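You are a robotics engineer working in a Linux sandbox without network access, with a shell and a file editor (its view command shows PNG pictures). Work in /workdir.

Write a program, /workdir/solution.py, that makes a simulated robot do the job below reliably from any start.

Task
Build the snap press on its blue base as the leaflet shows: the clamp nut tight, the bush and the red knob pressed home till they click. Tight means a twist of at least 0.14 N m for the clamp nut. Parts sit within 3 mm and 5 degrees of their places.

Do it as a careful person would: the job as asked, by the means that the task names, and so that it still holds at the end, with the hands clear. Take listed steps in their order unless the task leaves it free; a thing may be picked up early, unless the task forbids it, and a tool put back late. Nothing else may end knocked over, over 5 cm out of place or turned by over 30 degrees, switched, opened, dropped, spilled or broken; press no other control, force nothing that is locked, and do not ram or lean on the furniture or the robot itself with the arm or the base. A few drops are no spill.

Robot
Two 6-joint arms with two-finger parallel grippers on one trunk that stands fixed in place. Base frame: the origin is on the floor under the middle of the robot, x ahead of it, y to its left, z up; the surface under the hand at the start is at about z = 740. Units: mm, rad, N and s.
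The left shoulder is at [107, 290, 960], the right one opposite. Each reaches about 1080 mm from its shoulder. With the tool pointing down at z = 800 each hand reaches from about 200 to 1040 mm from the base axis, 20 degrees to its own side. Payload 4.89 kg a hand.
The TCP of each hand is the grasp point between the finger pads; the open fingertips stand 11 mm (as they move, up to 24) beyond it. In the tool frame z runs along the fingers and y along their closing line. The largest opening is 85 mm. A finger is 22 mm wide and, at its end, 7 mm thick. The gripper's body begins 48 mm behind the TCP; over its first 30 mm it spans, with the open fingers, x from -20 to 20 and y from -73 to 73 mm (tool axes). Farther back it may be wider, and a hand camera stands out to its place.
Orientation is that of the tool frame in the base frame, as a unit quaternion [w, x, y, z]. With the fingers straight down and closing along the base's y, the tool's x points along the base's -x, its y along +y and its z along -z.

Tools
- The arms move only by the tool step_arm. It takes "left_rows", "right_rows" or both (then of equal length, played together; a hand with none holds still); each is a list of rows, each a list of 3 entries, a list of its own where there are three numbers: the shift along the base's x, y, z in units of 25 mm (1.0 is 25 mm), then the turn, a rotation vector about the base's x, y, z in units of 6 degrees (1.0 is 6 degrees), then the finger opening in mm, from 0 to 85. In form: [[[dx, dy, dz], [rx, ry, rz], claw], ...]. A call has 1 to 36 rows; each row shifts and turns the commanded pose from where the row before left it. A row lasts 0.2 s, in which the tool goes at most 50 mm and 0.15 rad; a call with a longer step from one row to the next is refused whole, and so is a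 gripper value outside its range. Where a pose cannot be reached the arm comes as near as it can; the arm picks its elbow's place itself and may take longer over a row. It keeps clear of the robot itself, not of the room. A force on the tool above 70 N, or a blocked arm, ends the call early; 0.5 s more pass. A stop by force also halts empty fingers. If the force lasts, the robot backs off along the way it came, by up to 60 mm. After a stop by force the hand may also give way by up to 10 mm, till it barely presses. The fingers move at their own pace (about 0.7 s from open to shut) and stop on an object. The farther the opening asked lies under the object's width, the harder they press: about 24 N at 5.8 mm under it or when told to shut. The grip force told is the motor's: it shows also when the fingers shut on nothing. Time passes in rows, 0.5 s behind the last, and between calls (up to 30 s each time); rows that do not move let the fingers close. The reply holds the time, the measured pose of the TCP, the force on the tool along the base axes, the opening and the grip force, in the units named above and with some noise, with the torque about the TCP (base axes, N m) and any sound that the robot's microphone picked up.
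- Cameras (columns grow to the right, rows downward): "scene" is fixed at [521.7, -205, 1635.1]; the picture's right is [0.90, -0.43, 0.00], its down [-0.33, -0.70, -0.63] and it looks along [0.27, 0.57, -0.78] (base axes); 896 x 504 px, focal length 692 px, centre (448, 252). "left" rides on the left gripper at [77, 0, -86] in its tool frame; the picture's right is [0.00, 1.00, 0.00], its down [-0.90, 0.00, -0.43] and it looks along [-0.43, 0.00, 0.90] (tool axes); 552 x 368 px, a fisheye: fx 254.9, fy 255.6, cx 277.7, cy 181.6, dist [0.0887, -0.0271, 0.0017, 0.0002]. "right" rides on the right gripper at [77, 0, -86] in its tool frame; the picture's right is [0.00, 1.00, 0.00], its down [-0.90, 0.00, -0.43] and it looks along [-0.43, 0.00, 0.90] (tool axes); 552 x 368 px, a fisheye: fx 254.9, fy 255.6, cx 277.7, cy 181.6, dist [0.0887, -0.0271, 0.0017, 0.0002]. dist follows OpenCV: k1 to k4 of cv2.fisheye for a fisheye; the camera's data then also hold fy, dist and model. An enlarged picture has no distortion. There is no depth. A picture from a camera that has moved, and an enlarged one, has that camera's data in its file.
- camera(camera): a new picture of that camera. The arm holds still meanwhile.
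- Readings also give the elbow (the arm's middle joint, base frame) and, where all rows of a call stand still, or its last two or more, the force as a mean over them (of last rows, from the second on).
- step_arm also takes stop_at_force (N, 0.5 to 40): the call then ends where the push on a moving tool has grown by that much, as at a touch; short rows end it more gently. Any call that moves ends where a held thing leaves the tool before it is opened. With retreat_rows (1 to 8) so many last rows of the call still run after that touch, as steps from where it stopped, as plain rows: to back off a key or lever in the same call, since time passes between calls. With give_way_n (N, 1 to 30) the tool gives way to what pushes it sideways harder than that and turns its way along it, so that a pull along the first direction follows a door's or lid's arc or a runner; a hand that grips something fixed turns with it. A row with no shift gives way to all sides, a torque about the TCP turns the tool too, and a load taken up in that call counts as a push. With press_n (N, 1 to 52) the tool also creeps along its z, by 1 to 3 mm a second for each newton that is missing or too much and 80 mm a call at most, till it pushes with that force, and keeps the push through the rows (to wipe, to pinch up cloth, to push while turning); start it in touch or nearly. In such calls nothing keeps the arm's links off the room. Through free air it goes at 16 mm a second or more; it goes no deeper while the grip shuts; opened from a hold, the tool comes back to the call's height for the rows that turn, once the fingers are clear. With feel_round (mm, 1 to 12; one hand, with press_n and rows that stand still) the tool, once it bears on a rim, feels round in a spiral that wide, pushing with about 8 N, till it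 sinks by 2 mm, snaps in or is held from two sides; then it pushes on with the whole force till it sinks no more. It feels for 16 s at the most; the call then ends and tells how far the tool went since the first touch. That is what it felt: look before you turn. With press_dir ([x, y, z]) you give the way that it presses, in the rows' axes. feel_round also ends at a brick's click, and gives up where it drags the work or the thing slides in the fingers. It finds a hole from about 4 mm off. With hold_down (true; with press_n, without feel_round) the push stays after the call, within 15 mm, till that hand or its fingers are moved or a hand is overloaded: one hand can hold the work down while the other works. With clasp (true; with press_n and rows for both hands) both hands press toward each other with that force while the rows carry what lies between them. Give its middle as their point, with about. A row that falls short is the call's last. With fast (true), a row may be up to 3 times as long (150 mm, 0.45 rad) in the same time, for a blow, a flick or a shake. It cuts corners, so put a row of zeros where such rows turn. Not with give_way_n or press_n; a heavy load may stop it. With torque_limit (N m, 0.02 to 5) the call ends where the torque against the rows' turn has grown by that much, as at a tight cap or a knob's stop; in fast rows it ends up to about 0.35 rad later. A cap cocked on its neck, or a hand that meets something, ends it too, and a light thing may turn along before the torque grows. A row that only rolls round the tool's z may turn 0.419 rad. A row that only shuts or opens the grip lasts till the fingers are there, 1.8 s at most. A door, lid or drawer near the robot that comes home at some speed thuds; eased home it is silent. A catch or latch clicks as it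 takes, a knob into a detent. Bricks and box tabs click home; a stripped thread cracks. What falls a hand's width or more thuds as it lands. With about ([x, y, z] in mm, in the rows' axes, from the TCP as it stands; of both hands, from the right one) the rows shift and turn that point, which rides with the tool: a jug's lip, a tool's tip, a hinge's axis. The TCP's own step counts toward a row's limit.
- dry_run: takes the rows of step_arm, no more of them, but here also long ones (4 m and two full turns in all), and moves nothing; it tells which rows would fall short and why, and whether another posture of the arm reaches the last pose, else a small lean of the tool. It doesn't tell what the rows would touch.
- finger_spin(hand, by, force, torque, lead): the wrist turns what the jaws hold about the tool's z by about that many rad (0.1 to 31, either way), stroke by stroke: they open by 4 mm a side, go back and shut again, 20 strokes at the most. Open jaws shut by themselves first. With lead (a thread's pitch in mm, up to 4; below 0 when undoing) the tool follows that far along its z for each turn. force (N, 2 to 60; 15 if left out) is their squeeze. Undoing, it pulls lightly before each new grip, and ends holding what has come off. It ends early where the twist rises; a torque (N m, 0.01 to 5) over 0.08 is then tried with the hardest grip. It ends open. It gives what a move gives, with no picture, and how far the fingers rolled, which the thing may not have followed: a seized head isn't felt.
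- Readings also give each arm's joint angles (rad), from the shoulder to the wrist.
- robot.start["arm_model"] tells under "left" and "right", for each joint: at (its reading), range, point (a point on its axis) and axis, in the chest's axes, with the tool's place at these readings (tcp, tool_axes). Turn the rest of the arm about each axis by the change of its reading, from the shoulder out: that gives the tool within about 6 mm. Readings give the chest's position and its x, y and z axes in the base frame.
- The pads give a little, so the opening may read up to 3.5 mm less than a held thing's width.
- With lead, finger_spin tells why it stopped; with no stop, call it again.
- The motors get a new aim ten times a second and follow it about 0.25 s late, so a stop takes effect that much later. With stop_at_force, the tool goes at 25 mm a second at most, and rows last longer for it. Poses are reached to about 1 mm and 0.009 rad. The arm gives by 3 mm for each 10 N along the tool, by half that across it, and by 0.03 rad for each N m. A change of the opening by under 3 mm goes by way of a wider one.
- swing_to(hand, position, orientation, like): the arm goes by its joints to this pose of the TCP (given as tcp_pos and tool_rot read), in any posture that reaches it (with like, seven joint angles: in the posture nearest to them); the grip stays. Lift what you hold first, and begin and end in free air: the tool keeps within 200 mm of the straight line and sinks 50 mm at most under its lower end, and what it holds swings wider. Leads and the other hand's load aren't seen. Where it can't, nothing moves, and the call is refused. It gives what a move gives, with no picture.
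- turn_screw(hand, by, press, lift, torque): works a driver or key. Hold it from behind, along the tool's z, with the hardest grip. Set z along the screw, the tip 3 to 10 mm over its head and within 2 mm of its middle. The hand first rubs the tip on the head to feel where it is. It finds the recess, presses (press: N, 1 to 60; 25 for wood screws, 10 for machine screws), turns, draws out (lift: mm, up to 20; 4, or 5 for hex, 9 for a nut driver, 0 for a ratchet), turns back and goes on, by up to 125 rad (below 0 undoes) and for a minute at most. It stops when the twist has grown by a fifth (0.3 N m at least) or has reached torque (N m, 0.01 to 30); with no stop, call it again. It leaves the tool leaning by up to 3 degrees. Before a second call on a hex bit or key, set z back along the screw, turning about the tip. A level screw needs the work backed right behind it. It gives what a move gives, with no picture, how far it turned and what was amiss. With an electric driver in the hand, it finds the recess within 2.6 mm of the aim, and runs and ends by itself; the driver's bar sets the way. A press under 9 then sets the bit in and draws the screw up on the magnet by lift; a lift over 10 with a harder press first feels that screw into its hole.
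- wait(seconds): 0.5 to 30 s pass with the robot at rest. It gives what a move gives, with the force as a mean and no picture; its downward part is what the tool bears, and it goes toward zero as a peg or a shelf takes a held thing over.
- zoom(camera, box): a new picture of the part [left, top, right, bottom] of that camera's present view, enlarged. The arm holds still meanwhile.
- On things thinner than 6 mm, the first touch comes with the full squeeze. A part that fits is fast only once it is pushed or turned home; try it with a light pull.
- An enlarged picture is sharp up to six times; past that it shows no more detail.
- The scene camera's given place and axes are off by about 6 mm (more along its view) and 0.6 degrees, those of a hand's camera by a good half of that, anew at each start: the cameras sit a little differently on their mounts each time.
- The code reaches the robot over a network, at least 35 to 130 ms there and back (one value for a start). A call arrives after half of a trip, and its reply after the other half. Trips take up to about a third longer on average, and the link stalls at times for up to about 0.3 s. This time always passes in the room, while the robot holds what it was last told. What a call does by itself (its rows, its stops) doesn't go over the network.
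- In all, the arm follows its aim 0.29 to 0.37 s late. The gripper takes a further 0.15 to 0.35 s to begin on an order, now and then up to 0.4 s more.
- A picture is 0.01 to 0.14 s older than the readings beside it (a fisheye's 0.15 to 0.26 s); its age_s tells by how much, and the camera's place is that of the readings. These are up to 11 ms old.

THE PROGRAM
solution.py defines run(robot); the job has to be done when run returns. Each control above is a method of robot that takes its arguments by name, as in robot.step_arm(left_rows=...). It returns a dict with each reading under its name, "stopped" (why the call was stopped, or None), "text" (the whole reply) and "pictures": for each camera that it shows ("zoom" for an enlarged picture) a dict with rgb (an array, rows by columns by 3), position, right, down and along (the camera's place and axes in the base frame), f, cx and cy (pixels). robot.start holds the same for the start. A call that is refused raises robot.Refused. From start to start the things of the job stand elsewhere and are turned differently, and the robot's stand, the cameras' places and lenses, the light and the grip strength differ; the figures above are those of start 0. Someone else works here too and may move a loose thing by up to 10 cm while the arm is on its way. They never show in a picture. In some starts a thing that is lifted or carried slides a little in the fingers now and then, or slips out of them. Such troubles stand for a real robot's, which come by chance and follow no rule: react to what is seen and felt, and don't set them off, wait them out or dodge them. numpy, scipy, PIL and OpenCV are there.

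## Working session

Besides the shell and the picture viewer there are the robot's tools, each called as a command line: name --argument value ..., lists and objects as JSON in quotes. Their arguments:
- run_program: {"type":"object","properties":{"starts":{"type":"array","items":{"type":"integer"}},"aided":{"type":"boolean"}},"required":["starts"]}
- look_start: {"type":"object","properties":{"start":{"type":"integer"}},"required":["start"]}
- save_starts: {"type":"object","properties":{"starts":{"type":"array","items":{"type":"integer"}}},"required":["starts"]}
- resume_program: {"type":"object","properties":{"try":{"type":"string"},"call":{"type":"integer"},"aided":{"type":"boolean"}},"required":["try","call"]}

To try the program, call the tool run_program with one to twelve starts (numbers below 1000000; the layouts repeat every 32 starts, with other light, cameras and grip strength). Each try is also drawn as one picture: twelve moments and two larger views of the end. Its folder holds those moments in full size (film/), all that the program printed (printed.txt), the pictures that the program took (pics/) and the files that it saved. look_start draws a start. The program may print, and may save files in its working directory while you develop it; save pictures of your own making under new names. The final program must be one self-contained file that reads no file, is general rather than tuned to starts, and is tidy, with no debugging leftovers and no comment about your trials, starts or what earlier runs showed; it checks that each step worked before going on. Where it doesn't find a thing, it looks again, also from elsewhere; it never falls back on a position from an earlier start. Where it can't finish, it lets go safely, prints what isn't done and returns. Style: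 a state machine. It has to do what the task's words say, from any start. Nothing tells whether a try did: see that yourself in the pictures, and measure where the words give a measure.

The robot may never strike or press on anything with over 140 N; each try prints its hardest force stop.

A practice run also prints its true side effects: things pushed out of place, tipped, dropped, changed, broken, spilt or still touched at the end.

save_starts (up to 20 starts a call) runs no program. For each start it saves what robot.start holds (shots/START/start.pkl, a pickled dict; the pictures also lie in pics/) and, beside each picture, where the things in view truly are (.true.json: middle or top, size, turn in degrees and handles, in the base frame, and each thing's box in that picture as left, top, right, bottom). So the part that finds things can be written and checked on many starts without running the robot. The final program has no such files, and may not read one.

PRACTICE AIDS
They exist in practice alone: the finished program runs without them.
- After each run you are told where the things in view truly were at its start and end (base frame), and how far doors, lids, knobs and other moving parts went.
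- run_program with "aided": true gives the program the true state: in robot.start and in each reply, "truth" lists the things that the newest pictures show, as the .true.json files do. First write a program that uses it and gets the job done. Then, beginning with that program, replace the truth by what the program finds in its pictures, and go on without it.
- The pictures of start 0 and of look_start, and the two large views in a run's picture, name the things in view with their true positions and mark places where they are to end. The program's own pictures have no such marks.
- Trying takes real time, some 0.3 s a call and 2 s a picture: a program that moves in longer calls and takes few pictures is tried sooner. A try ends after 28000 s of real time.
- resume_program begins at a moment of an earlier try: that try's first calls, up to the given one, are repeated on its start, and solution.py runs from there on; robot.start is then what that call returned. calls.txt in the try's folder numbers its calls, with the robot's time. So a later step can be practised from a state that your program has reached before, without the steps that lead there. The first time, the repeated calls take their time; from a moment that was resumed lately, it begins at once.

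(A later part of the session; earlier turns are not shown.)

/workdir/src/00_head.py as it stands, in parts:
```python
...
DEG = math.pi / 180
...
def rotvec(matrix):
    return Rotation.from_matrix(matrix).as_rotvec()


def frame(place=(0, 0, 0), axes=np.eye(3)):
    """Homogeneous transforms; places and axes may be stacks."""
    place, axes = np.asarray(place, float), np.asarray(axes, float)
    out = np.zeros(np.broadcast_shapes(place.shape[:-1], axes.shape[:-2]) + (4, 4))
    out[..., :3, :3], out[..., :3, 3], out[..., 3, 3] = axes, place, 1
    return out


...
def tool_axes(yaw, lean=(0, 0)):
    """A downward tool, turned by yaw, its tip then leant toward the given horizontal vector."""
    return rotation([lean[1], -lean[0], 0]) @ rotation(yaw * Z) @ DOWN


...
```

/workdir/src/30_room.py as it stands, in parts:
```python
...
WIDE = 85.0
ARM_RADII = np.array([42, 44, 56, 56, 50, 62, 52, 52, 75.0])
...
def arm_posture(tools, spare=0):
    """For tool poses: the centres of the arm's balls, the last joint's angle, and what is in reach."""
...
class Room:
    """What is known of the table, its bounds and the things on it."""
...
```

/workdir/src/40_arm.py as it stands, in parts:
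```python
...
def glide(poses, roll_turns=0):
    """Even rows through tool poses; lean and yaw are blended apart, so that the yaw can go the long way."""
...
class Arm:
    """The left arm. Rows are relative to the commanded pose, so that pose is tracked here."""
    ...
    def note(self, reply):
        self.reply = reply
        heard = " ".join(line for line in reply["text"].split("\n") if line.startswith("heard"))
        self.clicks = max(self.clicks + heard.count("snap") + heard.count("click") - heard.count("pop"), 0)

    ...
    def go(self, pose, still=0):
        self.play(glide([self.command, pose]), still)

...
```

```bash
cd /workdir; cat dev/wrap.py dev/st.py dev/tt.py dev/t18.py dev/t6.py dev/t7.py dev/t20.py; cat build.sh final.sh
```

```text
# ---- dev wrapper
import pickle as _pk, time as _time, traceback as _tb, zlib as _zl
np.set_printoptions(suppress=True, precision=2, linewidth=200)
def _fmt(a):
    if isinstance(a, Shape): return a.name
    if isinstance(a, np.ndarray) and a.shape == (4, 4):
        return '<%.1f %.1f %.1f t%.1f y%.0f>' % (*a[:3, 3], angle_between(a[:3, 2], Z) / DEG, heading(a[:3, 0]) / DEG)
    if isinstance(a, (float, np.floating)): return '%.2f' % a
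    return str(a)
_S = {'n': 0, 't': 0, 'truth': {}}
def trace(*a): print('[%d %.0fs]' % (_S['n'], _S['t']), *map(_fmt, a), flush=True, file=_S.get('out'))
class _Spy:
    def __init__(s, robot): s.r = robot; s.start = robot.start; s.Refused = robot.Refused; s.log = [('start', {}, robot.start)]
    def __getattr__(s, name):
        f = getattr(s.r, name)
        def call(**k):
            if _time.process_time() > 1800: raise RuntimeError('cpu guard')
            r = f(**k); s.log.append((name, k, r)); _S['n'] += 1; _S['t'] = r.get('time_s', _S['t'])
            for t in r.get('truth', []): _S['truth'][t['name']] = t
            ex = [l for l in r.get('text', '').split('\n') if not l.startswith(('left_', 'right_', 'time_s', 'chest', 'left joints', 'right joints'))]
            if name not in ('camera', 'zoom') and ex:
                trace('   ', name, r.get('left_tcp_pos'), 'F', r.get('left_force'), 'gap', r.get('left_finger_gap'), [e.replace('the commanded pose', 'cmd').replace('the force on the tool changed by as much as was asked', 'TOUCH').split('; cmd')[0][:170] for e in ex])
            return r
        return call
_SH = {s.name: s for s in (BASE, *LOOSE)}
class _P(_pk.Pickler):
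    def persistent_id(s, o): return ('cls', o.__name__) if isinstance(o, type) and globals().get(o.__name__) is o and o.__module__ == Job.__module__ else o.name if isinstance(o, Shape) else 'robot' if isinstance(o, _Spy) else 'view' if isinstance(o, View) and o is not _S['job'].eye.lens else None
class _U(_pk.Unpickler):
    def persistent_load(s, n): return globals()[n[1]] if isinstance(n, tuple) else _S['spy'] if n == 'robot' else None if n == 'view' else _SH[n]
_choose = Job.choose
def choose(self):
    _S['job'] = self
    if _S.get('out'):
        with open('state%d.pkl' % _S['n'], 'wb') as f: _P(f).dump({k: v for k, v in self.__dict__.items() if not callable(v) or isinstance(v, _Spy)})
    return _choose(self)
Job.choose = choose
_RESUME = None
def _run(robot):
    _S['spy'] = robot
    if _RESUME is None: job = Job(robot)
    else:
        job = Job.__new__(Job); job.__dict__ = _U(open('/workdir/runs/%s/state%d.pkl' % _RESUME, 'rb')).load(); job.park_right_arm = job.choose; _S['n'] = _RESUME[1]
    _S['job'] = job
    job.run()
def run(robot):
    spy = _Spy(robot); t = _time.time()
    if type(robot).__name__ != 'Fake': _S['out'] = open('trace.txt', 'w')
    try: _run(spy)
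    except Exception: print(_tb.format_exc()[-900:])
    finally:
        trace('TRUTH', [(t['name'].split()[-1], t['centre'], t['tilt']) for t in _S['truth'].values() if t['name'] in _SH])
        print('real', round(_time.time() - t), 'cpu', round(_time.process_time()))
        if type(robot).__name__ != 'Fake':
            for _, _, r in spy.log:
                for p in r.get('pictures', {}).values():
                    if not isinstance(p['rgb'], bytes): p['rgb'] = cv2.imencode('.png', p['rgb'])[1].tobytes()
            _pk.dump(spy.log, open('log.pkl', 'wb'))
import sys; sys.path.insert(0,'/workdir/dev')
import core,glob
from core import *
def state(run,n=None):
    fs=sorted(glob.glob('/workdir/runs/%s/state*.pkl'%run),key=lambda f:int(f.split('state')[-1][:-4]))
    f=[f for f in fs if n is None or int(f.split('state')[-1][:-4])<=n][-1]
    core._S['spy']=None
    job=Job.__new__(Job); job.__dict__=core._U(open(f,'rb')).load(); return job
F=core._fmt
import sys
from replay import *
log=loadlog(sys.argv[1]); a,b=int(sys.argv[2]),int(sys.argv[3]); names=sys.argv[4:]
last=None
for i in range(a,min(b+1,len(log))):
    n,k,r=log[i]
    T=[(t['name'].split()[-1],[int(v) for v in t['centre']],t['tilt'],[int(v) for v in t['foot_top_z']]) for t in r.get('truth',[]) if t['name'].split()[-1] in names]
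    ex=[l for l in r.get('text','').split('\n') if l.startswith('heard')]
    if T!=last or ex: print(i,n,r.get('left_tcp_pos'),r.get('left_force'),ex,*T)
    last=T
from st import *
core.trace=lambda *a:None
for run in ['030_start16','030_start32','030_start37','033_start40','030_start36','033_start45']:
    out=[];seen=set()
    for f in sorted(glob.glob('/workdir/runs/%s/state*.pkl'%run),key=lambda f:int(f.split('state')[-1][:-4])):
        job=state(run,int(f.split('state')[-1][:-4]))
        if job.done in seen or job.done>7 or job.step.shape not in job.room.things: continue
        seen.add(job.done); job.wanted=job.step.shape; r=[]
        for h in (12,22):
            core.HOVER=h; m=job.plan()
            r.append('none' if m is None else ('S' if m.to_seat else 't')+'%.0f'%(angle_between((m.goal@inverse(m.in_hand))[:3,2],-Z)/DEG))
        out.append(job.wanted.name.split()[-1]+':'+'/'.join(r))
    print(run,*out)
from st import *
import time,copy
job=state('024_start1',230); room=job.room; arm=job.arm
base=dict(room.things)
for k,step in enumerate(STEPS):
    shape=step.shape
    for tilt in shape.rests:
        room.things={s:p for s,p in base.items() if s not in [x.shape for x in STEPS[k:]] or s is RAM and shape is not RAM and k<6}
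        things=room.things
        if k>4: things[BUSH]=job.seat(STEPS[4])
        if k>5: things[SPRING]=job.seat(STEPS[5])
        if k>6: things[RAM]=job.seat(STEPS[6])
        room.fixed={BASE,*[x.shape for x in STEPS[:k]]}
        things[shape]=shape.resting((640,140),room.table,1.0,tilt)
        out=[]
        t=time.time()
        for _ in range(4):
            P=Planner(room,shape,arm)
            m=P.to(alike(shape,job.seat(step)),step.clear+12,step.lean*DEG,True) or P.to_table()
            if not m: out.append('NONE'); break
            out.append('pick %.0f place %.0f -> %s'%(angle_between(m.tool[:3,2],-Z)/DEG,angle_between((m.goal@inverse(m.in_hand))[:3,2],-Z)/DEG,'SEAT' if m.to_seat else '%.0f'%(angle_between(m.goal[:3,2],Z)/DEG)))
            if m.to_seat: break
            tl=angle_between(m.goal[:3,2],Z)/DEG
            r=min(shape.rests,key=lambda r:abs(r-tl) if r<=tl+1 else 999)
            things[shape]=shape.resting(point(m.goal,shape.middle),room.table,heading(m.goal[:3,2]),r)
        print(shape.name,tilt,out,round(time.time()-t,1))
# feasibility of dropped parts that have rolled against something
from st import *
import time,sys
from multiprocessing import Pool
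core.trace=lambda *a:None
def one(seed):
    rng=np.random.default_rng(seed)
    job=state(*[('024_start1',230),('024_start2',9999),('024_start14',9999),('024_start5',9999)][seed%4]); room=job.room
    first=state(['024_start1','024_start2','024_start14','024_start5'][seed%4],60) if False else None
    k=int(rng.integers(8)); job.done=k; step=STEPS[k]; shape=step.shape
    fs=sorted(glob.glob('/workdir/runs/%s/state*.pkl'%['024_start1','024_start2','024_start14','024_start5'][seed%4]),key=lambda f:int(f.split('state')[-1][:-4]))
    j0=Job.__new__(Job); j0.__dict__=core._U(open(fs[0],'rb')).load()
    room.things.clear(); room.things.update(j0.room.things); room.fixed={BASE}
    for s in STEPS[:k]: room.things[s.shape]=job.seat(s); room.fixed.add(s.shape)
    room.things.pop(shape,None)
    tilt=rng.choice(shape.rests) if shape is not HEAD else 0
    b=room.things[BASE][:3,3]
    def gap(p):
        pts=apply(p,shape.points); pts=np.vstack([pts,(pts+point(p,shape.middle))/2,apply(p,np.linspace(0,shape.height,12)[:,None]*Z)])
        return min(room.gaps(pts,0,room.things)+1.5,room.wall_distance(pts).min(),room.clutter_gaps(pts,0))
    while 1:
        xy=b[:2]+rng.uniform(-170,170,2); yaw=rng.uniform(0,6.3); p=shape.resting(xy,room.table,yaw,tilt)
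        if gap(p)>0: break
    if tilt%180 and shape is not RAM:
        d=np.array([-math.sin(yaw),math.cos(yaw),0])
        for _ in range(int(rng.uniform(0,120))):
            q=moved(p,2*d)
            if gap(q)<0 or not room.on_table(q[:3,3],-99): break
            p=q
        if point(p,shape.middle)[0]<room.front+20: return
    room.things[shape]=p; job.wanted=shape; job.tries=0
    m=job.plan()
    if m: return shape.name,tilt,'endwise' if m.width!=shape.width else 'tight' if m.play<PLAY else 'ok',gap(p)<3
    try: job.make_room(); return shape.name,tilt,'neighbour',job.wanted.name
    except Setback: return shape.name,tilt,'NONE',seed,F(p),b.round(),round(gap(p),1),room.wall_distance(p[:3,3]).round()
if __name__=='__main__':
    from collections import Counter
    R=[r for r in Pool(4).map(one,range(int(sys.argv[1]))) if r]
    print(Counter(r[2] for r in R))
    for r in R:
        if r[2] in('NONE','neighbour'): print(r)
from st import *
import pickle,re
rows=[]
for f in sorted(glob.glob('/workdir/runs/0[23]*/log.pkl')):
    if f.split('/')[-2]<'024': continue
    log=pickle.load(open(f,'rb'))
    for i,(n,k,r) in enumerate(log):
        if n!='step_arm' or 'left_rows' not in k: continue
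        w,*v=r['left_tool_rot']; T=frame(r['left_tcp_pos'],Rotation.from_quat([*v,w]).as_matrix())
        m=re.search(r'out of reach.*?\((.*)\)',r['text'])
        rows.append((f.split('/')[-2],i,T,r['left_joint angles'],m[1] if m else '',re.findall(r'.*leant.*',r['text'])))
pickle.dump(rows,open('/tmp/poses.pkl','wb'))
#!/bin/sh
cd /workdir; cat src/[0-9]*.py dev/wrap.py > dev/core.py; cp dev/core.py solution.py
[ -n "$1" ] && echo "_RESUME = ('$1', $2)" >> solution.py
python3 -c "import ast;ast.parse(open('solution.py').read())"
#!/bin/sh
cd /workdir; cat src/[0-9]*.py | grep -v '^ *trace(' > ${1:-solution.py}
python3 -c "import ast;ast.parse(open('${1:-solution.py}').read())"
```

```bash
cd /workdir; cat src/50_eye.py
```

```text
# --------------------------------------------------------------------------- looking

CLEAR_SIGHT = unit(np.array([-0.3, 0, 0.95]))  # tool frame: a line of sight that passes over the fingers
COLOURS = ("blue", "wood", "red", "gold", "black", "steel")
LOOSE = (HEAD, BLOCK, KNOB, BUSH, SPRING, SPACER, NUT, DIE, RAM)
CARRIERS = (BASE, HEAD, BLOCK)  # what a loose part may lie on
FAINT, RECOGNISED, NAMED, CLEAR, CERTAIN = 0.3, 0.42, 0.48, 0.54, 0.6  # ratings of a fitted outline
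LEAFLET_LEAN, LEAFLET_DEPTH = 0.7, 170.0


def colour_masks(view, table):
    """Masks of the kit's colours, judged against the table's own tone."""
    light, red, blue = np.moveaxis(view.tone - table, -1, 0)
    hue, strength = np.arctan2(blue, red) / DEG, np.hypot(red, blue)
    masks = {"blue": (hue > 72) & (strength > 0.25),
             "wood": (hue > -50) & (hue < -12) & (strength > 0.3),
             "red": (hue > -12) & (hue < 30) & (strength > 0.6),
             "gold": (hue > -125) & (hue < -50) & (strength > 0.28),
             "black": (light < -0.75) & (strength < 0.35),
             "steel": (hue > -12) & (hue < 72) & (strength > 0.15) & (strength < 0.6) & (light > -0.75)}
    masks["glare"] = view.rgb.min(-1) > 215
    return {name: mask & ~view.blocked for name, mask in masks.items()}


def tinted(shape, masks):
    """The pixels that could belong to a part: those of its colour and, on metal, highlights."""
    return masks[shape.colour] | (masks["glare"] & (shape.colour in ("gold", "steel")))


def morph(mask, operation, size):
    kernel = cv2.getStructuringElement(cv2.MORPH_ELLIPSE, (size, size))
    return cv2.morphologyEx(mask.astype(np.uint8), operation, kernel) > 0


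@dataclass
class Blob:
    """A patch of one colour, laid out on a level plane."""
    colour: str
    pixels: np.ndarray
    places: np.ndarray
    area: float

    @property
    def middle(self):
        return self.places.mean(0)

    @property
    def yaw(self):
        return heading(np.linalg.eigh(np.cov(self.places[:, :2].T))[1][:, 1])

    def could_be(self, shape):
        """Whether its size suits a part; steel mirrors the table, and so shows less of itself."""
        return (0.05 if self.colour == "steel" else 0.4) < self.area / (shape.reach * min(shape.reach, 25)) < 6


def find_blobs(view, colour, mask, height):
    """The patches of a mask, the largest first."""
    count, labels = cv2.connectedComponents(morph(morph(mask, cv2.MORPH_CLOSE, 5), cv2.MORPH_OPEN, 3).astype(np.uint8))
    blobs = []
    for label in range(1, count):
        pixels = np.argwhere(labels == label)[:, ::-1]
        places = view.ground(pixels, height)
        blobs.append(Blob(colour, pixels, places, len(pixels) / view.scale(places.mean(0)) ** 2))
    return sorted([blob for blob in blobs if blob.area > 45], key=lambda blob: -blob.area)


def loose_twists(shape, pose):
    """How a part that lies on something may be off from where it is believed."""
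    tilt = angle_between(pose[:3, 2], Z) / DEG
    settled = min(abs(tilt - rest) for rest in shape.rests) < 3
    height, sway = (0.3, 0.003) if settled else (1.0, 0.05)
    if shape is RAM and tilt < 10:
        height, sway = 0.3, 0.02
    turns = [sway * X, sway * Y] + ([] if shape.is_round and abs(pose[2, 2]) > 0.99 else [0.1 * Z])
    return freedoms([4 * X, 4 * Y, height * Z], turns)


def yaws_for(shape, blob, tilt, step):
    """The headings worth trying for a part at a tilt; a long part lies along its blob."""
    if shape.is_round and (tilt % 180 == 0 or shape.reach < 45 or tilt < 35):
        return circle(max(round(24 * math.sin(tilt * DEG)), 1))
    return blob.yaw + np.add.outer([0, math.pi], np.arange(-24, 25, step) * DEG).ravel()


class Eye:
    """The hand camera, and what it can learn of the room."""

    def __init__(self, robot, arm, room):
        self.robot, self.arm, self.room = robot, arm, room
        self.lens = View(robot.start["pictures"]["left"])
        self.to_carrier = arm.pose[:3, :3].T @ self.lens.pose[:3, :3]
        self.mount = inverse(frame(arm.pose[:3, 3], self.lens.pose[:3, :3])) @ self.lens.pose
        self.table_tone = None
        self.overviews = []
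        self.ratings = {}

    def develop(self, picture):
        view, tool = View(picture), self.arm.pose
        view.carrier = frame(tool[:3, 3], view.pose[:3, :3])
        view.pose, view.things = view.carrier @ self.mount, self.room.things
        if not self.arm.held:
            balls = np.vstack(hand_balls(np.clip(self.arm.gap, 0, WIDE)))[:-4]
            view.block(apply(tool, balls[:, :3]), balls[:, 3] + 3)
        return view

    def wide(self):
        view = self.develop(self.robot.camera(camera="left")["pictures"]["left"])
        tones = view.tone[~view.blocked & (view.rays(view.grid)[..., 2] < -0.75)]
        if self.table_tone is not None:
            tones = tones[length((tones - self.table_tone)[:, 1:]) < 0.1]
        if len(tones) > 3000:
            self.table_tone = np.median(tones, 0)
        return view

    def close(self, centre, radius):
        """An enlarged picture of a ball of the room."""
        self.lens.pose = self.arm.pose @ frame(axes=self.to_carrier) @ self.mount
        half = float(np.clip(1.1 * radius * self.lens.scale(centre), 31, min(self.lens.size) / 2))
        u, v = np.clip(self.lens.project(centre), half, self.lens.size - half)
        reply = self.robot.zoom(camera="left", box=[u - half, v - half, u + half, v + half])
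        return self.develop(reply["pictures"]["zoom"])

    def viewpoint(self, target, distance, axes):
        return frame(target - axes @ (CAMERA_AT + distance * CLEAR_SIGHT), axes)

    def look_at(self, target, distance, yaw=None, face=None):
        """Brings the camera over a place, or aslant to an upright face there; tells whether it could."""
        yaw = yaw_and_lean(self.arm.command[:3, :3])[0] if yaw is None else yaw
        leans = [(0, 0)] + [lean * DEG * np.array([math.cos(a), math.sin(a)]) for lean in (18, 32) for a in circle(8)]
        choices = [(turn, lean, far) for turn in wrap(circle(12)) for lean in leans for far in (0, 60)]
        tools = np.array([self.viewpoint(target, distance + far, tool_axes(yaw + turn, lean))
                          for turn, lean, far in choices])
        costs = np.array([0.5 * abs(turn) + 1.5 * length(np.array(lean)) + far / 100 for turn, lean, far in choices])
        sights = tools[:, :3, :3] @ CLEAR_SIGHT
        awry = angle_between(sights, -Z) - 20 * DEG if face is None else 1.2 - 2 * np.abs(sights @ face)
        costs += 3 * np.maximum(awry, 0)
        return self.visit(tools[np.argsort(costs)])

    def visit(self, tools):
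        """Goes to the first of these tool poses that has room round it and a way to it."""
        balls = np.vstack(hand_balls(self.arm.opening))
        roomy = self.room.allows(tools, balls) & (np.minimum(*self.room.tool_gaps(tools, balls, self.room.things)) > 14)
        for tool in tools[roomy][:5]:
            rows = self.arm.route(tool)
            if rows is not None:
                self.arm.play(rows, still=2)
                return True
        return False

    def map_bounds(self):
        """Finds the table's front edge, the wall beside it and the leaning leaflet in the overviews."""
        room, step = self.room, 4.0
        xs, ys = np.arange(100, 1200, step), np.arange(-100, 900, step)
        cells = np.stack(np.meshgrid(xs, ys, [room.table], indexing="ij"), -1)[:, :, 0]
        seen, bare = np.zeros((2, len(xs), len(ys)), bool)
        for view in self.overviews:
            pixels = view.project(cells)
            shown = view.shows(pixels)
            seen |= shown
            bare |= shown & (length((view.pick(view.tone, pixels) - self.table_tone)[..., 1:]) < 0.11)
        plain = morph(bare, cv2.MORPH_OPEN, 3)
        _, labels = cv2.connectedComponents(plain.astype(np.uint8))
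        bare = labels == np.argmax(np.bincount(labels[labels > 0]))

        def ends(bare, seen, along, across):
            """Where each row of table cells is seen to end."""
            last = bare.shape[1] - 1 - np.argmax(bare[:, ::-1], 1)
            beyond = seen[np.arange(len(bare)), np.minimum(last + 3, bare.shape[1] - 1)]
            good = beyond & (bare.sum(1) > 30)
            return across[good], along[last[good]]

        _, sides = ends(bare, seen, ys, xs)
        if len(sides) < 20:
            raise Setback("the table's edge is not to be seen")
        wall = np.median(sides) + 5
        middle = (ys > wall - 450) & (ys < wall - 130)
        _, fronts = ends(bare.T[middle, ::-1], seen.T[middle, ::-1], xs[::-1], ys[middle])
        at, backs = ends(bare.T[middle], seen.T[middle], xs, ys[middle])
        if len(backs) < 15:
            raise Setback("the leaflet is not to be seen")
        slope = np.clip(theilslopes(backs, at)[0], -0.2, 0.2)
        foot = np.median(backs - slope * at)
        behind = xs[:, None] - foot - slope * ys
        past_it = ys[((plain & (behind > 16) & (behind < 60)).sum(0) > 4) & (ys < wall - 400)]
        corner = past_it.max() - 6 if len(past_it) else ys[0]
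        room.front, room.right = (np.median(fronts) if len(fronts) > 10 else xs[0]), wall - 620
        leaflet = [(np.array([foot, 0, room.table]), unit(np.array([-1, slope, LEAFLET_LEAN]))), (corner * Y, -Y)]
        room.walls = [[(wall * Y, -Y)], leaflet, [((foot + LEAFLET_DEPTH) * X, -X)]]

    def restings(self, shape, blob, wide):
        """Groups of poses in which a part could rest on a floor so as to make a blob."""
        attitudes = [(tilt, hinge) for tilt in shape.rests for hinge in shape.hinges(tilt)]
        for floor, carrier in self.room.floors():
            for tilt, hinge in attitudes if carrier is not shape else ():
                height = point(shape.resting((0, 0), floor, 0, tilt, hinge), shape.middle)[2]
                place = wide.ground(blob.pixels.mean(0), height)
                below = np.array([*place[:2], floor - 2])
                if not carrier or carrier.distance(point(inverse(self.room.things[carrier]), below)) < 3:
                    yield [shape.resting(place, floor, yaw, tilt, hinge) for yaw in yaws_for(shape, blob, tilt, 4)]

    def leanings(self, shape, blob, wide):
        """Groups of poses in which a part could lean on something, or hang on it, so as to make a blob."""
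        room = self.room
        tilts = np.arange(0, 91 if shape.reversible else 181, 15) if shape.is_round else np.arange(-36, 37, 12)
        rolls = [0] if shape.is_round else np.arange(-26, 27, 13)
        axes = np.array([rotation(yaw * Z) @ rotation(tilt * DEG * Y) @ rotation(roll * DEG * X)
                         for tilt in tilts for roll in rolls for yaw in yaws_for(shape, blob, tilt, 6)])
        for height in room.table + np.arange(10, 165, 10):
            poses = frame(wide.ground(blob.pixels.mean(0), height) - axes @ shape.middle, axes)
            body = apply(poses, shape.points[::3])
            over = body[..., 2].min(1) - room.table
            gaps = room.gaps(body, 0, room.without(shape))
            yield poses[(over > -6) & (gaps > -9) & ((over < 6) | (gaps < 10))]

    def recognise(self, shape, groups, blob, wide, view, twists=None):
        """The best of some groups of poses, once fitted to a blob's enlarged picture, with its rating."""
        tries = [fit for group in groups
                 for fit in best([slide(shape, pose, view, 8 + shape.reach / 5) for pose in group], 2)]
        windows = np.geomspace(max(shape.reach / 22, 1.6), 0.5, 7)
        poses = [refine(shape, pose, [view], loose_twists(shape, pose) if twists is None else twists, windows=windows)
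                 for _, pose in best(tries, 6)]
        return best([(0.0, None)] + [(self.rating(shape, pose, blob, wide, view), pose) for pose in poses])[0]

    def rating(self, shape, pose, blob, wide, view):
        covered = wide.pick(wide.silhouette(shape, pose, grow=2.5), blob.pixels).mean()
        inside = view.silhouette(shape, pose) & ~view.blocked
        coloured = tinted(shape, colour_masks(view, self.table_tone))
        filled = coloured[inside].mean() if inside.any() else 0
        rating = support(shape, pose, view) * math.sqrt(covered) * min(outline(shape, pose, view).seen / 0.6, 1)
        if shape is HEAD:
            rating *= 0.5 + 0.5 * self.label_agrees(pose, view)
        if shape is DIE and abs(pose[2, 2]) > 0.9:  # its top is plain, its foot has a bore
            upright = pose[2, 2] > 0
            face = np.vstack([ring(radius, DIE.height * upright) for radius in (1.5, 3, 4.5)])
            plain = view.pick(view.tone[..., 0], view.project(apply(pose, face))).std() < 0.11
            rating *= 1 if plain == upright else 0.5
        return rating * min(filled / (0.15 if shape.colour == "steel" else 0.6), 1)

    def label_agrees(self, pose, view):
        """How well the head's visible face bears its pose out: the top has a label, the bottom is plain blue."""
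        over = point(inverse(pose), view.eye) - HEAD.middle
        if abs(over[2]) < HEAD.height / 2 + 0.15 * length(over):
            return 1.0
        label = apply(pose, loop((14, 5), 0, HEAD.height * (over[2] > 0)))
        blue = view.pick(colour_masks(view, self.table_tone)["blue"], view.project(label)).mean()
        return 1 - blue if over[2] > 0 else blue

    def find_label(self):
        """Looks aslant at the head, as it lies on its side, to tell its top from its bottom."""
        pose = self.room.things[HEAD]
        centre = point(pose, HEAD.middle)
        if self.look_at(centre, 220, face=pose[:3, 2]):
            agrees = self.label_agrees(pose, self.close(centre, HEAD.reach + 14))
            trace("label", pose, agrees)
            if agrees < 0.5:
                self.room.things[HEAD] = HEAD.upside_down(pose)

    def known(self, wide, colour=None):
        """The pixels that known things account for. On a carrier, another colour is still unexplained."""
        things = {FITTINGS: self.room.things[BASE], **self.room.things}
        return np.any([wide.silhouette(shape, pose, grow=3) for shape, pose in things.items()
                       if shape not in CARRIERS or colour in (None, shape.colour)], 0)

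    def forget_gone(self, wide, good, masks):
        """Forgets the loose things whose places are seen to be bare."""
        for shape, pose in list(self.room.things.items()):
            if shape in self.room.fixed or shape is RAM and BLOCK in self.room.things and pose[2, 2] > 0.9:
                continue
            inside = wide.silhouette(shape, pose)
            plain = inside & good
            for other, place in self.room.without(shape).items():
                if other is not BASE:
                    plain &= ~wide.silhouette(other, place)
            if plain.sum() > 0.8 * inside.sum() > 0 and outline(shape, pose, wide).seen > 0.8:
                if (masks[shape.colour] | masks["glare"])[plain].mean() < (0.04 if shape.colour == "steel" else 0.2):
                    trace("gone", shape, masks[shape.colour][plain].mean())
                    self.forget(shape)

    def forget(self, shape):
        self.room.things.pop(shape, None)
        if shape is BLOCK and RAM not in self.room.fixed:
            self.forget(RAM)

    def table_view(self):
        """A wide picture, its colour masks, and the pixels that show the near part of the table."""
        wide = self.wide()
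        ground = wide.ground(wide.grid, self.room.table)
        sight = ground - wide.eye
        good = self.room.on_table(ground, 9) & ~wide.blocked & (length(sight) < 560) & (unit(sight)[..., 2] < -0.55)
        return wide, colour_masks(wide, self.table_tone), good

    def new_blobs(self, wide, colour, mask):
        return find_blobs(wide, colour, mask & ~self.known(wide, colour), self.room.table + 12)

    def scan(self):
        """Takes a picture, names the things in it that are new or have moved, notes the rest as clutter."""
        room, (wide, masks, good) = self.room, self.table_view()
        self.forget_gone(wide, good, masks)
        for colour in COLOURS:
            for blob in self.new_blobs(wide, colour, masks[colour] & good):
                self.identify(blob, wide)
            if colour == BLOCK.colour and BLOCK in room.things and RAM not in room.things:
                self.find_standing_ram(wide)
        coloured = np.any([mask for colour, mask in masks.items() if colour != "black"], 0)
        rest = morph(coloured & good & ~self.known(wide), cv2.MORPH_OPEN, 5)
        old = wide.project(np.column_stack([room.clutter, np.full(len(room.clutter), room.table + 10)]))
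        new = wide.ground(np.argwhere(rest)[:, ::-1], room.table + 10)[:, :2]
        room.clutter = np.vstack([room.clutter[~(wide.shows(old) & wide.pick(good, old))],
                                  np.unique(np.round(new / 6) * 6, axis=0)])
        return wide

    def identify(self, blob, wide):
        room = self.room
        doubt = {shape: self.ratings[shape] if shape in room.things else NAMED for shape in LOOSE
                 if shape.colour == blob.colour and shape not in room.fixed and blob.could_be(shape)}
        shapes = [shape for shape in doubt if doubt[shape] < CERTAIN]
        if not shapes:
            return
        view = self.close(blob.middle, 1.2 * max(shape.reach for shape in shapes) + 14)
        rating, pose, shape = best([(*self.recognise(shape, self.restings(shape, blob, wide), blob, wide, view), shape)
                                    for shape in shapes])[0]
        trace("identify", blob.colour, blob.middle, blob.area, shape, pose, rating)
        if rating > doubt[shape]:
            room.things[shape], self.ratings[shape] = pose, rating

    def hunt(self, shape):
        """Looks for a part at any tilt and height; a find has to hold from two more sides.

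        Over the blue base, the head shows by its pale label.
        """
        wide, masks, good = self.table_view()
        blobs = self.new_blobs(wide, shape.colour, masks[shape.colour] & good)
        if shape is HEAD:
            blobs += self.new_blobs(wide, "steel", masks["steel"] & wide.silhouette(BASE, self.room.things[BASE], 15))
        twists, fits = freedoms(4 * np.eye(3), 0.1 * np.eye(3)), []
        for blob in [blob for blob in blobs if blob.could_be(shape)][:3]:
            view = self.close(blob.middle, 1.7 * shape.reach + 20)
            fits.append(self.recognise(shape, self.leanings(shape, blob, wide), blob, wide, view, twists))
            trace("hunt", blob.colour, blob.middle, blob.area, shape, fits[-1][1], fits[-1][0])
        for rating, pose in best(fits, 2):
            if rating > RECOGNISED and shape not in self.room.things:
                self.room.things[shape] = pose
                self.ratings[shape], self.room.things[shape] = self.measure(shape, pose, np.arange(-9, 10, 3))
                if self.ratings[shape] < NAMED:
                    self.forget(shape)

    def find_standing_ram(self, wide):
        guess = frame(point(self.room.things[BLOCK], RAM_AT))
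        if not wide.shows(wide.project(apply(guess, ring(14, COLLAR_TOP)))).all():
            return
        view = self.close(point(guess, RAM.middle + 15 * Z), 50)
        pose = refine(RAM, slide(RAM, guess, view, 7)[1], [view], freedoms([X, Y], [0.02 * X, 0.02 * Y]), pivot=20 * Z)
        trace("ram", pose, support(RAM, pose, view))
        if support(RAM, pose, view) > RECOGNISED:
            self.room.things[RAM], self.ratings[RAM] = pose, CERTAIN

    def confirm(self, shape):
        """Fits a loose part anew from where the camera is; tells whether it is still there."""
        guess = self.room.things[shape]
        view = self.close(point(guess, shape.middle), shape.reach + 14)
        turns = [0] if shape.is_round and abs(guess[2, 2]) > 0.97 else np.arange(-12, 13, 1.5) * DEG
        pivot = point(guess, shape.middle)
        tries = [slide(shape, nudged(guess, pivot, np.r_[0, 0, 0, turn * Z]), view, 8) for turn in turns]
        poses = [refine(shape, pose, [view], loose_twists(shape, pose)) for _, pose in best(tries, 5)]
        rating, pose = best([(support(shape, pose, view), pose) for pose in poses])[0]
        trace("confirm", shape, pose, rating, pose[:3, 3] - guess[:3, 3])
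        if rating > RECOGNISED:
            self.room.things[shape], self.ratings[shape] = pose, max(rating, CERTAIN)
        return rating > RECOGNISED

    def check_hold(self):
        """Finds how the held part sits in the fingers now, searching wider if it has slid far."""
        fits = [self.fit_held(9)]
        if fits[0][0] < CLEAR:
            fits.append(self.fit_held(24))
        rating, pose = best(fits)[0]
        if rating > FAINT:
            self.arm.in_hand = inverse(self.arm.pose) @ pose

    def fit_held(self, spread):
        """The rating and pose of the held part, if it has slid by no more than spread.

        One picture tells depth poorly, so the part is taken to have slid straight down at most,
        unless a swing, or a shift in any direction between the pads, fits clearly better.
        """
        arm = self.arm
        shape, tool, guess = arm.held, arm.pose, arm.part
        pad = np.array([0, 0, np.mean(shape.band)])
        pad[0] = point(inverse(guess), point(tool, (0, 0, fingertip(arm.width) - 8)))[0] * (not shape.is_round)
        view = self.close(point(guess, shape.middle), shape.reach + spread + 5)
        view.things = {}
        closing = tool[:3, 1]
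        level = unit(np.cross(closing, Z))
        up = np.cross(level, closing)
        across = np.cross(closing, guess[:3, 2])

        def swung(axis, most, step):
            return [nudged(guess, point(guess, pad), np.r_[0, 0, 0, angle * DEG * axis])
                    for angle in np.arange(-most, most + 1, step)]

        swings = swung(closing, 30, 2 if shape.reach > 45 else 5)
        models = [([guess], [up], [], 0.0), (swings, [up], [0.1 * closing], 0.05),
                  (swings, [up, level], [0.1 * closing], 0.11)]
        if shape is RAM:  # its narrow collar may also sit askew on the pads
            models.append((swung(across, 9, 1.5), [up], [0.1 * across], 0.05))
        fits = []
        for starts, ways, turns, doubt in models:
            twists = freedoms([0.15 * closing] + [2 * way for way in ways], turns)
            for _, start in [(0, guess)] + best([slide(shape, start, view, spread, ways) for start in starts], 2):
                pose = refine(shape, start, [view], twists, pad)
                slid, tipped = length(point(pose, pad) - point(guess, pad)), angle_between(pose[:3, 2], guess[:3, 2])
                fits.append((support(shape, pose, view) - doubt - 0.004 * slid - 0.1 * tipped, pose))
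        rating, pose = best(fits)[0]
        trace("in hand", shape, pose, rating, "level/closing/up", (point(pose, pad) - point(guess, pad)) @ np.array([level, closing, up]).T, "swing", rotvec(pose[:3, :3] @ guess[:3, :3].T) @ closing / DEG, np.array([f[0] for f in fits]))
        return rating, pose

    def measure(self, shape, guess, heights=(0,)):
        """Fits a part on the press from two sides, at some heights over its guessed pose; gives rating and pose."""
        views, centre = [], point(guess, shape.middle + np.mean(heights) * Z)
        yaw = yaw_and_lean(self.arm.command[:3, :3])[0]
        for turn in (0, -math.copysign(1.7, yaw)):
            if self.look_at(centre, 190, yaw + turn):
                views.append(self.close(centre, shape.reach + np.ptp(heights) / 2 + 12))
        if not views:
            raise Setback("the press cannot be looked at")
        twists = freedoms([3 * X, 3 * Y, 3 * Z], [0.03 * X, 0.03 * Y] + [0.03 * Z] * (not shape.is_round))
        tries = [slide(shape, moved(guess, height * Z), views[0], 3) for height in heights]
        poses = [refine(shape, pose, views, twists) for pose in [guess] + [pose for _, pose in best(tries, 3)]]
        rating, pose = best([(np.mean([support(shape, pose, view) for view in views]), pose) for pose in poses])[0]
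        trace("measure", shape, pose, rating, "off", pose[:3, 3] - guess[:3, 3])
        return rating, pose

    def find_base(self):
        """Tries the large blue patches, whole and with whatever narrow touches them taken off."""
        wide, height = self.overviews[-1], self.room.table + PLATE_TOP
        ground = wide.ground(wide.grid, height)
        blue = binary_fill_holes(colour_masks(wide, self.table_tone)["blue"] & self.room.on_table(ground, 15))
        broad = morph(blue, cv2.MORPH_OPEN, int(54 * wide.scale(ground[tuple(wide.size[::-1] // 2)])))
        twists, fits = freedoms([4 * X, 4 * Y, 2 * Z], [0.1 * Z]), [(0.0, None)]
        for blob in find_blobs(wide, "blue", blue, height)[:2] + find_blobs(wide, "blue", broad, height)[:2]:
            if best(fits)[0][0] < NAMED:
                view = self.close(blob.middle, 125)
                fits.append(self.recognise(BASE, self.restings(BASE, blob, wide), blob, wide, view, twists))
                trace("base", blob.middle, blob.area, fits[-1][1], fits[-1][0])
        rating, pose = best(fits)[0]
        if rating < FAINT:
            raise Setback("the base is not to be seen")
        self.room.things[BASE] = pose

    def calibrate(self):
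        """Finds the camera's true mount and the base's true pose from views all round the base."""
        room, views = self.room, []
        stances = [(0, 0, 0), (0, 25, 0), (60, 0, 0), (110, 0, 22), (130, 0, 0), (0, -22, 0),
                   (-60, 0, 0), (-90, 0, 30), (-140, 0, 0)]
        target = point(room.things[BASE], 25 * Z)
        for yaw, *lean in stances:
            axes = tool_axes(yaw * DEG, np.array(lean) * DEG)
            if self.visit(np.array([self.viewpoint(target, distance, axes) for distance in (260, 300)])):
                views.append(self.close(target, 105))
        marks = np.array([*[screw.mean(0) for screw in SCREWS], (*PIN_AT, PIN_TOP), (*COLUMN_AT, STUD_TOP)])
        for spread in (12, 2, 1):
            base, sightings = room.things[BASE], []
            for view in views:
                view.pose = view.carrier @ self.mount
                pose = refine(BASE, slide(BASE, base, view, spread)[1], [view],
                              freedoms([3 * X, 3 * Y, 3 * Z], [0.005 * X, 0.005 * Y, 0.02 * Z]),
                              windows=np.linspace(1 + spread / 8, 0.6, 5))
                if support(BASE, pose, view) > 0.35:
                    sightings.append((view, view.project(apply(pose, marks))))
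            if len(sightings) < 4:
                raise Setback("the base is not seen clearly enough")
            self.mount, room.things[BASE] = adjust_mount(self.mount, base, marks, sightings)
        room.table = room.things[BASE][2, 3]
        for view in self.overviews:
            view.pose = view.carrier @ self.mount
        self.map_bounds()


def adjust_mount(mount, base, marks, sightings):
    """The camera mount and base pose with which marks on the base fall where they were seen."""
    def unpack(x):
        return mount @ frame(x[:3], rotation(x[3:6] / 200)), moved(base, x[6:9]) @ spin(x[9] / 100)

    def misses(x):
        new_mount, new_base = unpack(x)
        for view, _ in sightings:
            view.pose = view.carrier @ new_mount
        return np.concatenate([0.05 * x] + [(view.project(apply(new_base, marks)) - pixels).ravel()
                                            for view, pixels in sightings])

    fit = least_squares(misses, np.zeros(10), loss="soft_l1", f_scale=0.7)
    trace("adjust", fit.x, np.sqrt(np.mean(fit.fun ** 2)))
    return unpack(fit.x)
```

```bash
cd /workdir; cat src/10_shapes.py; awk -F'[][ ]' '$2>=250 && $2<=282' runs/035_start64/trace.txt | cut -c1-260 | head -70
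```

```text
# --------------------------------------------------------------------------- the kit


def loop(half, corner, height, at=(0, 0)):
    """A level rounded rectangle; a circle where its corner radius equals its half sizes."""
    angles = (np.arange(4)[:, None] + np.linspace(0, 1, 10)) * math.pi / 2
    sides = np.array([[1, 1], [-1, 1], [-1, -1], [1, -1]])[:, None]
    plan = sides * (np.array(half) - corner) + corner * np.stack([np.cos(angles), np.sin(angles)], -1)
    return np.column_stack([plan.reshape(-1, 2) + at, np.full(angles.size, height)])


def ring(radius, height, at=(0, 0)):
    return loop((radius, radius), radius, height, at)


@dataclass
class Piece:
    """A convex piece: a rounded rectangle drawn up through (inset, height) pairs.

    Its top and bottom marks are the edges and prints on those faces.
    """
    half: tuple
    corner: float
    profile: list
    top: list = field(default_factory=list)
    bottom: list = field(default_factory=list)
    at: tuple = (0, 0)

    def __post_init__(self):
        self.points = np.vstack([loop(np.array(self.half) - inset, max(self.corner - inset, 0), h, self.at)
                                 for inset, h in self.profile])
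        low, high = self.profile[0][1], self.profile[-1][1]
        self.middle = np.array([*self.at, (low + high) / 2])
        self.core = np.array([self.half[0] - self.corner, self.half[1] - self.corner, (high - low) / 2])

    def distance(self, points):
        """Signed distance of points, in the part's frame, from the piece's upright hull."""
        x, y, z = np.moveaxis(np.abs(points - self.middle) - self.core, -1, 0)
        flat = np.hypot(np.maximum(x, 0), np.maximum(y, 0)) + np.minimum(np.maximum(x, y), 0) - self.corner
        return np.hypot(np.maximum(flat, 0), np.maximum(z, 0)) + np.minimum(np.maximum(flat, z), 0)


def turned(profile, **more):
    """A round piece from (radius, height) pairs."""
    radius = max(r for r, _ in profile)
    return Piece((radius, radius), radius, [(radius - r, h) for r, h in profile], **more)


@dataclass(eq=False)
class Shape:
    """A part in its own frame: the origin under its middle, z up as it is built in."""
    name: str
    colour: str
    pieces: list
    rests: tuple = (0,)       # tilts of its axis, in degrees, in which it lies still
    tips: tuple = ()          # tilts in which it may be let go, to tip over into the next rest
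    width: float = 0          # across the jaws
    band: tuple = (0, 0)      # heights between which the jaws take it
    is_round: bool = True
    reversible: bool = False  # the same either way up

    def __post_init__(self):
        self.points = np.vstack([piece.points for piece in self.pieces])
        self.height = self.points[:, 2].max()
        self.middle = np.array([0, 0, self.height / 2])
        self.reach = length(self.points - self.middle).max()

    def distance(self, points):
        return np.min([piece.distance(points) for piece in self.pieces], axis=0)

    def upside_down(self, pose):
        return pose @ frame(2 * self.middle, rotation(math.pi * Y))

    def hinges(self, tilt):
        """The axes about which it may be tilted that far. A long part rests on its sides, not on its ends."""
        if self.is_round or not tilt % 180:
            return [Y]
        return [X, -X] + [Y, -Y] * (tilt in self.tips)

    def resting(self, xy, floor, yaw, tilt, hinge):
        """Its pose when it lies on a floor with its middle over xy."""
        axes = rotation(yaw * Z) @ rotation(tilt * DEG * hinge)
        middle = axes @ self.middle
        return frame([xy[0] - middle[0], xy[1] - middle[1], floor - (self.points @ axes[2]).min()], axes)


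PLATE_TOP, COLUMN_TOP, STUD_TOP, PIN_TOP = 16.0, 85.5, 101.5, 23.2
COLUMN_AT, PIN_AT = (-45.0, 0.0), (40.0, 0.0)
SQUARE_AT, BORE_AT = (-42.5, 0.0), (42.5, 0.0)
FLANGE_FOOT, COLLAR_FOOT, COLLAR_TOP = 20.8, 77.5, 87.5
RAM_AT = (-25.0, 0.0, 4.0)

SCREWS = [ring(4.1, PLATE_TOP + 0.2, (x, y)) for x in (-68.1, 68.1) for y in (-30.05, 30.05)]
BASE = Shape("base", "blue", is_round=False, pieces=[
    Piece((80, 41.7), 4.5, [(4, 0), (1.2, 1.2), (0, 4), (0, 12), (1.2, 14.8), (4, PLATE_TOP)], top=SCREWS),
    turned([(4, PLATE_TOP), (4, PIN_TOP - 1), (3, PIN_TOP)], at=PIN_AT, top=[ring(3, PIN_TOP, PIN_AT)]),
    Piece((9, 9), 0, [(0, PLATE_TOP), (0, COLUMN_TOP - 1.6), (1.6, COLUMN_TOP)], at=COLUMN_AT,
          top=[loop((9, 9), 0, COLUMN_TOP - 1.6, COLUMN_AT)]),
    turned([(3.9, COLUMN_TOP), (3.9, STUD_TOP - 1), (2.9, STUD_TOP)], at=COLUMN_AT,
           top=[ring(2.9, STUD_TOP, COLUMN_AT)])])
FITTINGS = Shape("base's fittings", "steel", pieces=BASE.pieces[1:] + [
    turned([(4.1, PLATE_TOP), (4.1, PLATE_TOP + 0.2)], at=screw.mean(0)[:2]) for screw in SCREWS])
DIE = Shape("lower die", "steel", rests=(0, 90, 180), width=20, band=(2, 14.4), pieces=[
    turned([(10, 0), (10, 14.4), (8.5, 16)], top=[ring(10, 14.4), ring(6.1, 16)],
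           bottom=[ring(9.8, 0), ring(6.1, 0)])])
SPACER = Shape("column spacer", "black", rests=(0, 90), width=35, band=(22, 45), reversible=True, pieces=[
    turned([(16.5, 0), (17.5, 1), (17.5, 45), (16.5, 46)], top=[ring(17.5, 45), ring(13.2, 44.9)],
           bottom=[ring(17.5, 1), ring(13.2, 1.1)])])
HEAD_EDGES = [((61.3, 19), 19, (0, 0)), ((9.3, 9.3), 0, SQUARE_AT), ((9.1, 9.1), 9.1, BORE_AT)]
HEAD = Shape("press head", "blue", rests=(0, 90, 180), tips=(44, 58), width=38, band=(4, 26), is_round=False, pieces=[
    Piece((61.3, 19), 19, [(0, 0), (0, 26)],
          top=[loop(half, corner, 26, at) for half, corner, at in HEAD_EDGES + [((20, 9.1), 0, (0, 0))]],
          bottom=[loop(half, corner, 0, at) for half, corner, at in HEAD_EDGES])])
NUT = Shape("clamp nut", "steel", rests=(0, 90, 180), width=34, band=(5.5, 15.5), pieces=[
    turned([(10, 0), (10, 5.5)], bottom=[ring(10, 0), ring(4.6, 0)]),
    turned([(16.5, 5.5), (16.5, 15.3), (15.8, 16)], top=[ring(15.8, 16), ring(4.6, 16)],
           bottom=[ring(16.2, 5.5)])])
BUSH = Shape("guide bush", "gold", rests=(0, 74, 180), tips=(86,), width=28, band=(FLANGE_FOOT, 28.5), pieces=[
    turned([(7.5, 0), (8.8, 1.4), (8.8, FLANGE_FOOT)], bottom=[ring(7.5, 0), ring(6.3, 0.4)]),
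    turned([(14, FLANGE_FOOT), (14, 28.4), (13.4, 29)], top=[ring(13.7, 28.7), ring(6.8, 29)],
           bottom=[ring(14, FLANGE_FOOT)])])
SPRING = Shape("return spring", "gold", rests=(0, 90), width=22, band=(12, 30), reversible=True, pieces=[
    turned([(9.4, 0), (10.4, 1), (10.4, 29), (9.4, 30)], top=[ring(8.5, 29.2), ring(10.4, 29.2)],
           bottom=[ring(8.5, 0.8), ring(10.4, 0.8)])])
RAM = Shape("press ram", "steel", rests=(85.5,), width=24, band=(COLLAR_FOOT, COLLAR_TOP), pieces=[
    turned([(4.9, 0), (5.9, 1), (5.9, COLLAR_FOOT)]),
    turned([(12, COLLAR_FOOT), (12, COLLAR_TOP - 0.7), (11.3, COLLAR_TOP)],
           top=[ring(11.8, COLLAR_TOP - 0.4)], bottom=[ring(12, COLLAR_FOOT)]),
    turned([(3.9, COLLAR_TOP), (3.9, 101), (3, 102)], top=[ring(3, 102)])])
DOME = [(22 * math.cos(a) ** 0.9, 19.5 + 9.5 * math.sin(a)) for a in np.linspace(0, 1.5, 10)]
KNOB = Shape("palm knob", "red", rests=(0, 47, 90, 180), width=44, band=(12, 20), pieces=[
    turned([(11, 0), (11, 11.5)], bottom=[ring(11, 0), ring(4.5, 0)]),
    turned([(21, 11.5), (22, 12.5), *DOME])])
BLOCK = Shape("ram block", "wood", is_round=False, pieces=[
    Piece((50, 30), 1, [(0, 0), (0, 3.6)]),
    Piece((50, 22), 0, [(0, 3.6), (0, 33.8)], top=[loop((50, 22), 0, 33.8), ring(9.6, 33.8, (25, 0))])])


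[250 626s] == review guide bush
[250 626s] == choose guide bush
[250 626s] == search guide bush
[253 630s] identify gold [840.65 156.88 752.76] 671.38 guide bush <843.0 156.0 769.8 t180.0 y180> 0.84
[253 630s] == choose guide bush
[253 630s] == approach guide bush
[253 630s] plan guide bush 14.00 False pick <836.4 144.5 762.6 t120.0 y60> goal <852.7 147.0 753.3 t86.0 y0> False place <858.9 147.0 767.0 t146.0 y180>
[254 638s]     step_arm [838.0, 144.2, 810.6] F [-0.4, -0.6, -1.0] gap 85.10 ["left hand out of reach, approached as far as the arm can: row 28 (row 28: the arm would meet the robot's body; short by 4.0 mm and 0.052 rad)"]
[255 638s] confirm guide bush <843.0 156.0 769.8 t180.0 y180> 0.82 [-0.02 -0.   -0.  ]
[256 638s] plan guide bush 14.00 False pick <836.4 144.5 762.6 t120.0 y60> goal <852.7 147.0 753.3 t86.0 y0> False place <858.9 147.0 767.0 t146.0 y180>
[256 638s] == pick guide bush
[257 640s]     step_arm [838.0, 144.2, 810.5] F [-0.2, -0.2, 0.3] gap 42.40 ["left hand out of reach, approached as far as the arm can: row 1 (row 1: the arm would meet the robot's body; short by 2.0 mm and 0.052 rad)"]
[260 645s]     step_arm [836.2, 145.1, 766.1] F [-0.5, 0.2, 1.1] gap 42.40 ['stopped in row 10 (left hand): TOUCH']
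[260 645s] SETBACK something is in the way of the fingers at the guide bush
[260 645s] == recover guide bush
[262 648s] == review guide bush
[262 648s] == choose guide bush
[262 648s] == approach guide bush
[262 648s] plan guide bush 14.00 False pick <836.4 144.5 762.6 t120.0 y60> goal <852.7 147.0 753.3 t86.0 y0> False place <858.9 147.0 767.0 t146.0 y180>
[264 651s] confirm guide bush <844.7 156.4 769.8 t180.0 y-180> 0.81 [1.7  0.41 0.03]
[265 651s] plan guide bush 14.00 False pick <838.1 144.9 762.6 t120.0 y60> goal <852.7 147.0 753.3 t86.0 y0> False place <858.9 147.0 767.0 t146.0 y180>
[265 651s] == pick guide bush
[266 655s]     step_arm [910.3, 195.9, 783.5] F [0.7, -0.2, -0.6] gap 43.00 ['the left forearm leant on something, up to 355 N', 'hardest press of base, trunk or arm so far: 268 N']
[267 656s]     step_arm [910.6, 196.5, 775.7] F [0.3, 2.3, 5.3] gap 43.00 ['hardest press of base, trunk or arm so far: 268 N']
[268 657s]     step_arm [866.0, 165.1, 776.7] F [2.5, 1.7, 5.1] gap 42.30 ['hardest press of base, trunk or arm so far: 268 N']
[269 658s]     step_arm [848.8, 151.9, 777.4] F [-1.1, 4.9, 9.2] gap 42.30 ['hardest press of base, trunk or arm so far: 268 N']
[270 659s]     step_arm [842.9, 147.8, 777.7] F [2.8, 3.2, 6.6] gap 42.90 ['hardest press of base, trunk or arm so far: 268 N']
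[271 661s]     step_arm [840.6, 147.3, 777.4] F [3.1, 1.4, 8.3] gap 42.90 ['hardest press of base, trunk or arm so far: 268 N']
[272 662s]     step_arm [840.5, 146.8, 776.9] F [0.8, 0.4, 0.2] gap 42.90 ['hardest press of base, trunk or arm so far: 268 N', 'stopped in row 2 (left hand): TOUCH']
[272 662s] SETBACK something is in the way of the fingers at the guide bush
[272 662s] == recover guide bush
[273 663s]     step_arm [840.5, 147.1, 777.2] F [0.9, 0.7, 0.1] gap 49.90 ['hardest press of base, trunk or arm so far: 268 N']
[274 664s]     step_arm [842.5, 148.8, 822.5] F [0.1, -0.2, -0.7] gap 49.90 ['hardest press of base, trunk or arm so far: 268 N']
[274 664s] == review guide bush
[274 664s] == choose guide bush
[274 664s] == approach guide bush
[274 664s] plan guide bush 14.00 False pick <838.1 144.9 762.6 t120.0 y60> goal <852.7 147.0 753.3 t86.0 y0> False place <858.9 147.0 767.0 t146.0 y180>
[275 668s]     step_arm [910.6, 195.6, 806.4] F [-0.4, -0.6, 0.2] gap 85.10 ['hardest press of base, trunk or arm so far: 268 N']
[276 668s] confirm guide bush <852.7 156.6 769.8 t180.0 y-180> 0.00 [ 8.03  0.22 -0.  ]
[278 668s] identify gold [964.17 264.64 752.76] 514.60 guide bush <961.1 279.6 748.8 t74.0 y-64> 0.84
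[278 668s] plan guide bush 14.00 False pick <963.2 251.1 775.6 t149.2 y-49> goal <887.1 147.0 740.8 t0.0 y-120> False place <876.5 128.6 773.7 t120.0 y60>
[279 672s]     step_arm [921.5, 208.3, 844.6] F [-0.1, 0.1, 0.0] gap 85.10 ['left hand out of reach, approached as far as the arm can: row 7 (row 7: joint 3 at its end (1 is at the shoulder); short by 3.0 mm and 0.052 rad)', 'hardest press of base, trunk or ar
[279 672s] SETBACK row 1 steps farther than a row can; nothing moved
[279 672s] == recover guide bush
[280 672s]     step_arm [921.5, 208.3, 845.1] F [1.2, 0.4, 0.3] gap 85.10 ['hardest press of base, trunk or arm so far: 268 N']
[281 674s]     step_arm [921.0, 208.4, 890.8] F [0.0, 0.0, 0.5] gap 85.10 ['hardest press of base, trunk or arm so far: 268 N']
[281 674s] == review guide bush
[281 674s] == choose guide bush
[281 674s] == approach guide bush
[281 674s] plan guide bush 14.00 False pick <963.2 251.1 775.6 t149.2 y-49> goal <887.1 147.0 740.8 t0.0 y-120> False place <876.5 128.6 773.7 t120.0 y60>
[282 682s]     step_arm [964.2, 250.5, 821.1] F [0.6, 0.2, 0.1] gap 85.10 ['hardest press of base, trunk or arm so far: 268 N']
```

```bash
cd /workdir; cat > /tmp/exp.py <<'EOF'

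import pickle
def run(robot):
    room=Room(); arm=Arm(robot,room)
    shift = (np.array([400, -300, 1120]) - arm.reply["right_tcp_pos"]) / 25 / 14
    arm.note(robot.step_arm(right_rows=[[list(shift), [0, 0, 0], WIDE]] * 14))
    arm.go(frame([700,250,1000],tool_axes(0)),still=2)
    rng=np.random.default_rng(0); out=[]
    while len(out)<700:
        a=rng.uniform(0,6.3); lean=rng.uniform(30,64)*DEG
        T=frame([rng.uniform(450,1000),rng.uniform(50,560),rng.uniform(750,950)],tool_axes(rng.uniform(-3.1,3.1),lean*np.array([math.cos(a),math.sin(a)])))
        balls,roll,ok=arm_posture(T)
        if not ok or (balls[:,2]-ARM_RADII).min()<755: continue
        for turns in (0,1,-1):
            rows=glide([arm.command,T],turns)
            b,r,k=arm_posture(np.array([arm.command,*rows]))
            if np.abs(np.diff(r)).max()<1 and k.all(): break
        else: continue
        P=rows[np.unique(np.linspace(0,len(rows)-1,12).round().astype(int))]
        R=[[list((b[:3, 3] - a[:3, 3]) / 25), list(rotvec(b[:3, :3] @ a[:3, :3].T) / (6 * DEG)), 85] for a, b in zip([arm.command, *P], P)]
        try: r=robot.dry_run(left_rows=R); t=r['text']
        except robot.Refused as e: t='REF '+str(e)
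        if len(out)<2: print(r)
        out.append((T,P,t))
    pickle.dump(out,open('dry.pkl','wb'))
EOF
cat src/00_head.py src/10_shapes.py src/30_room.py src/40_arm.py /tmp/exp.py > solution.py
```

```text
(no output)
```

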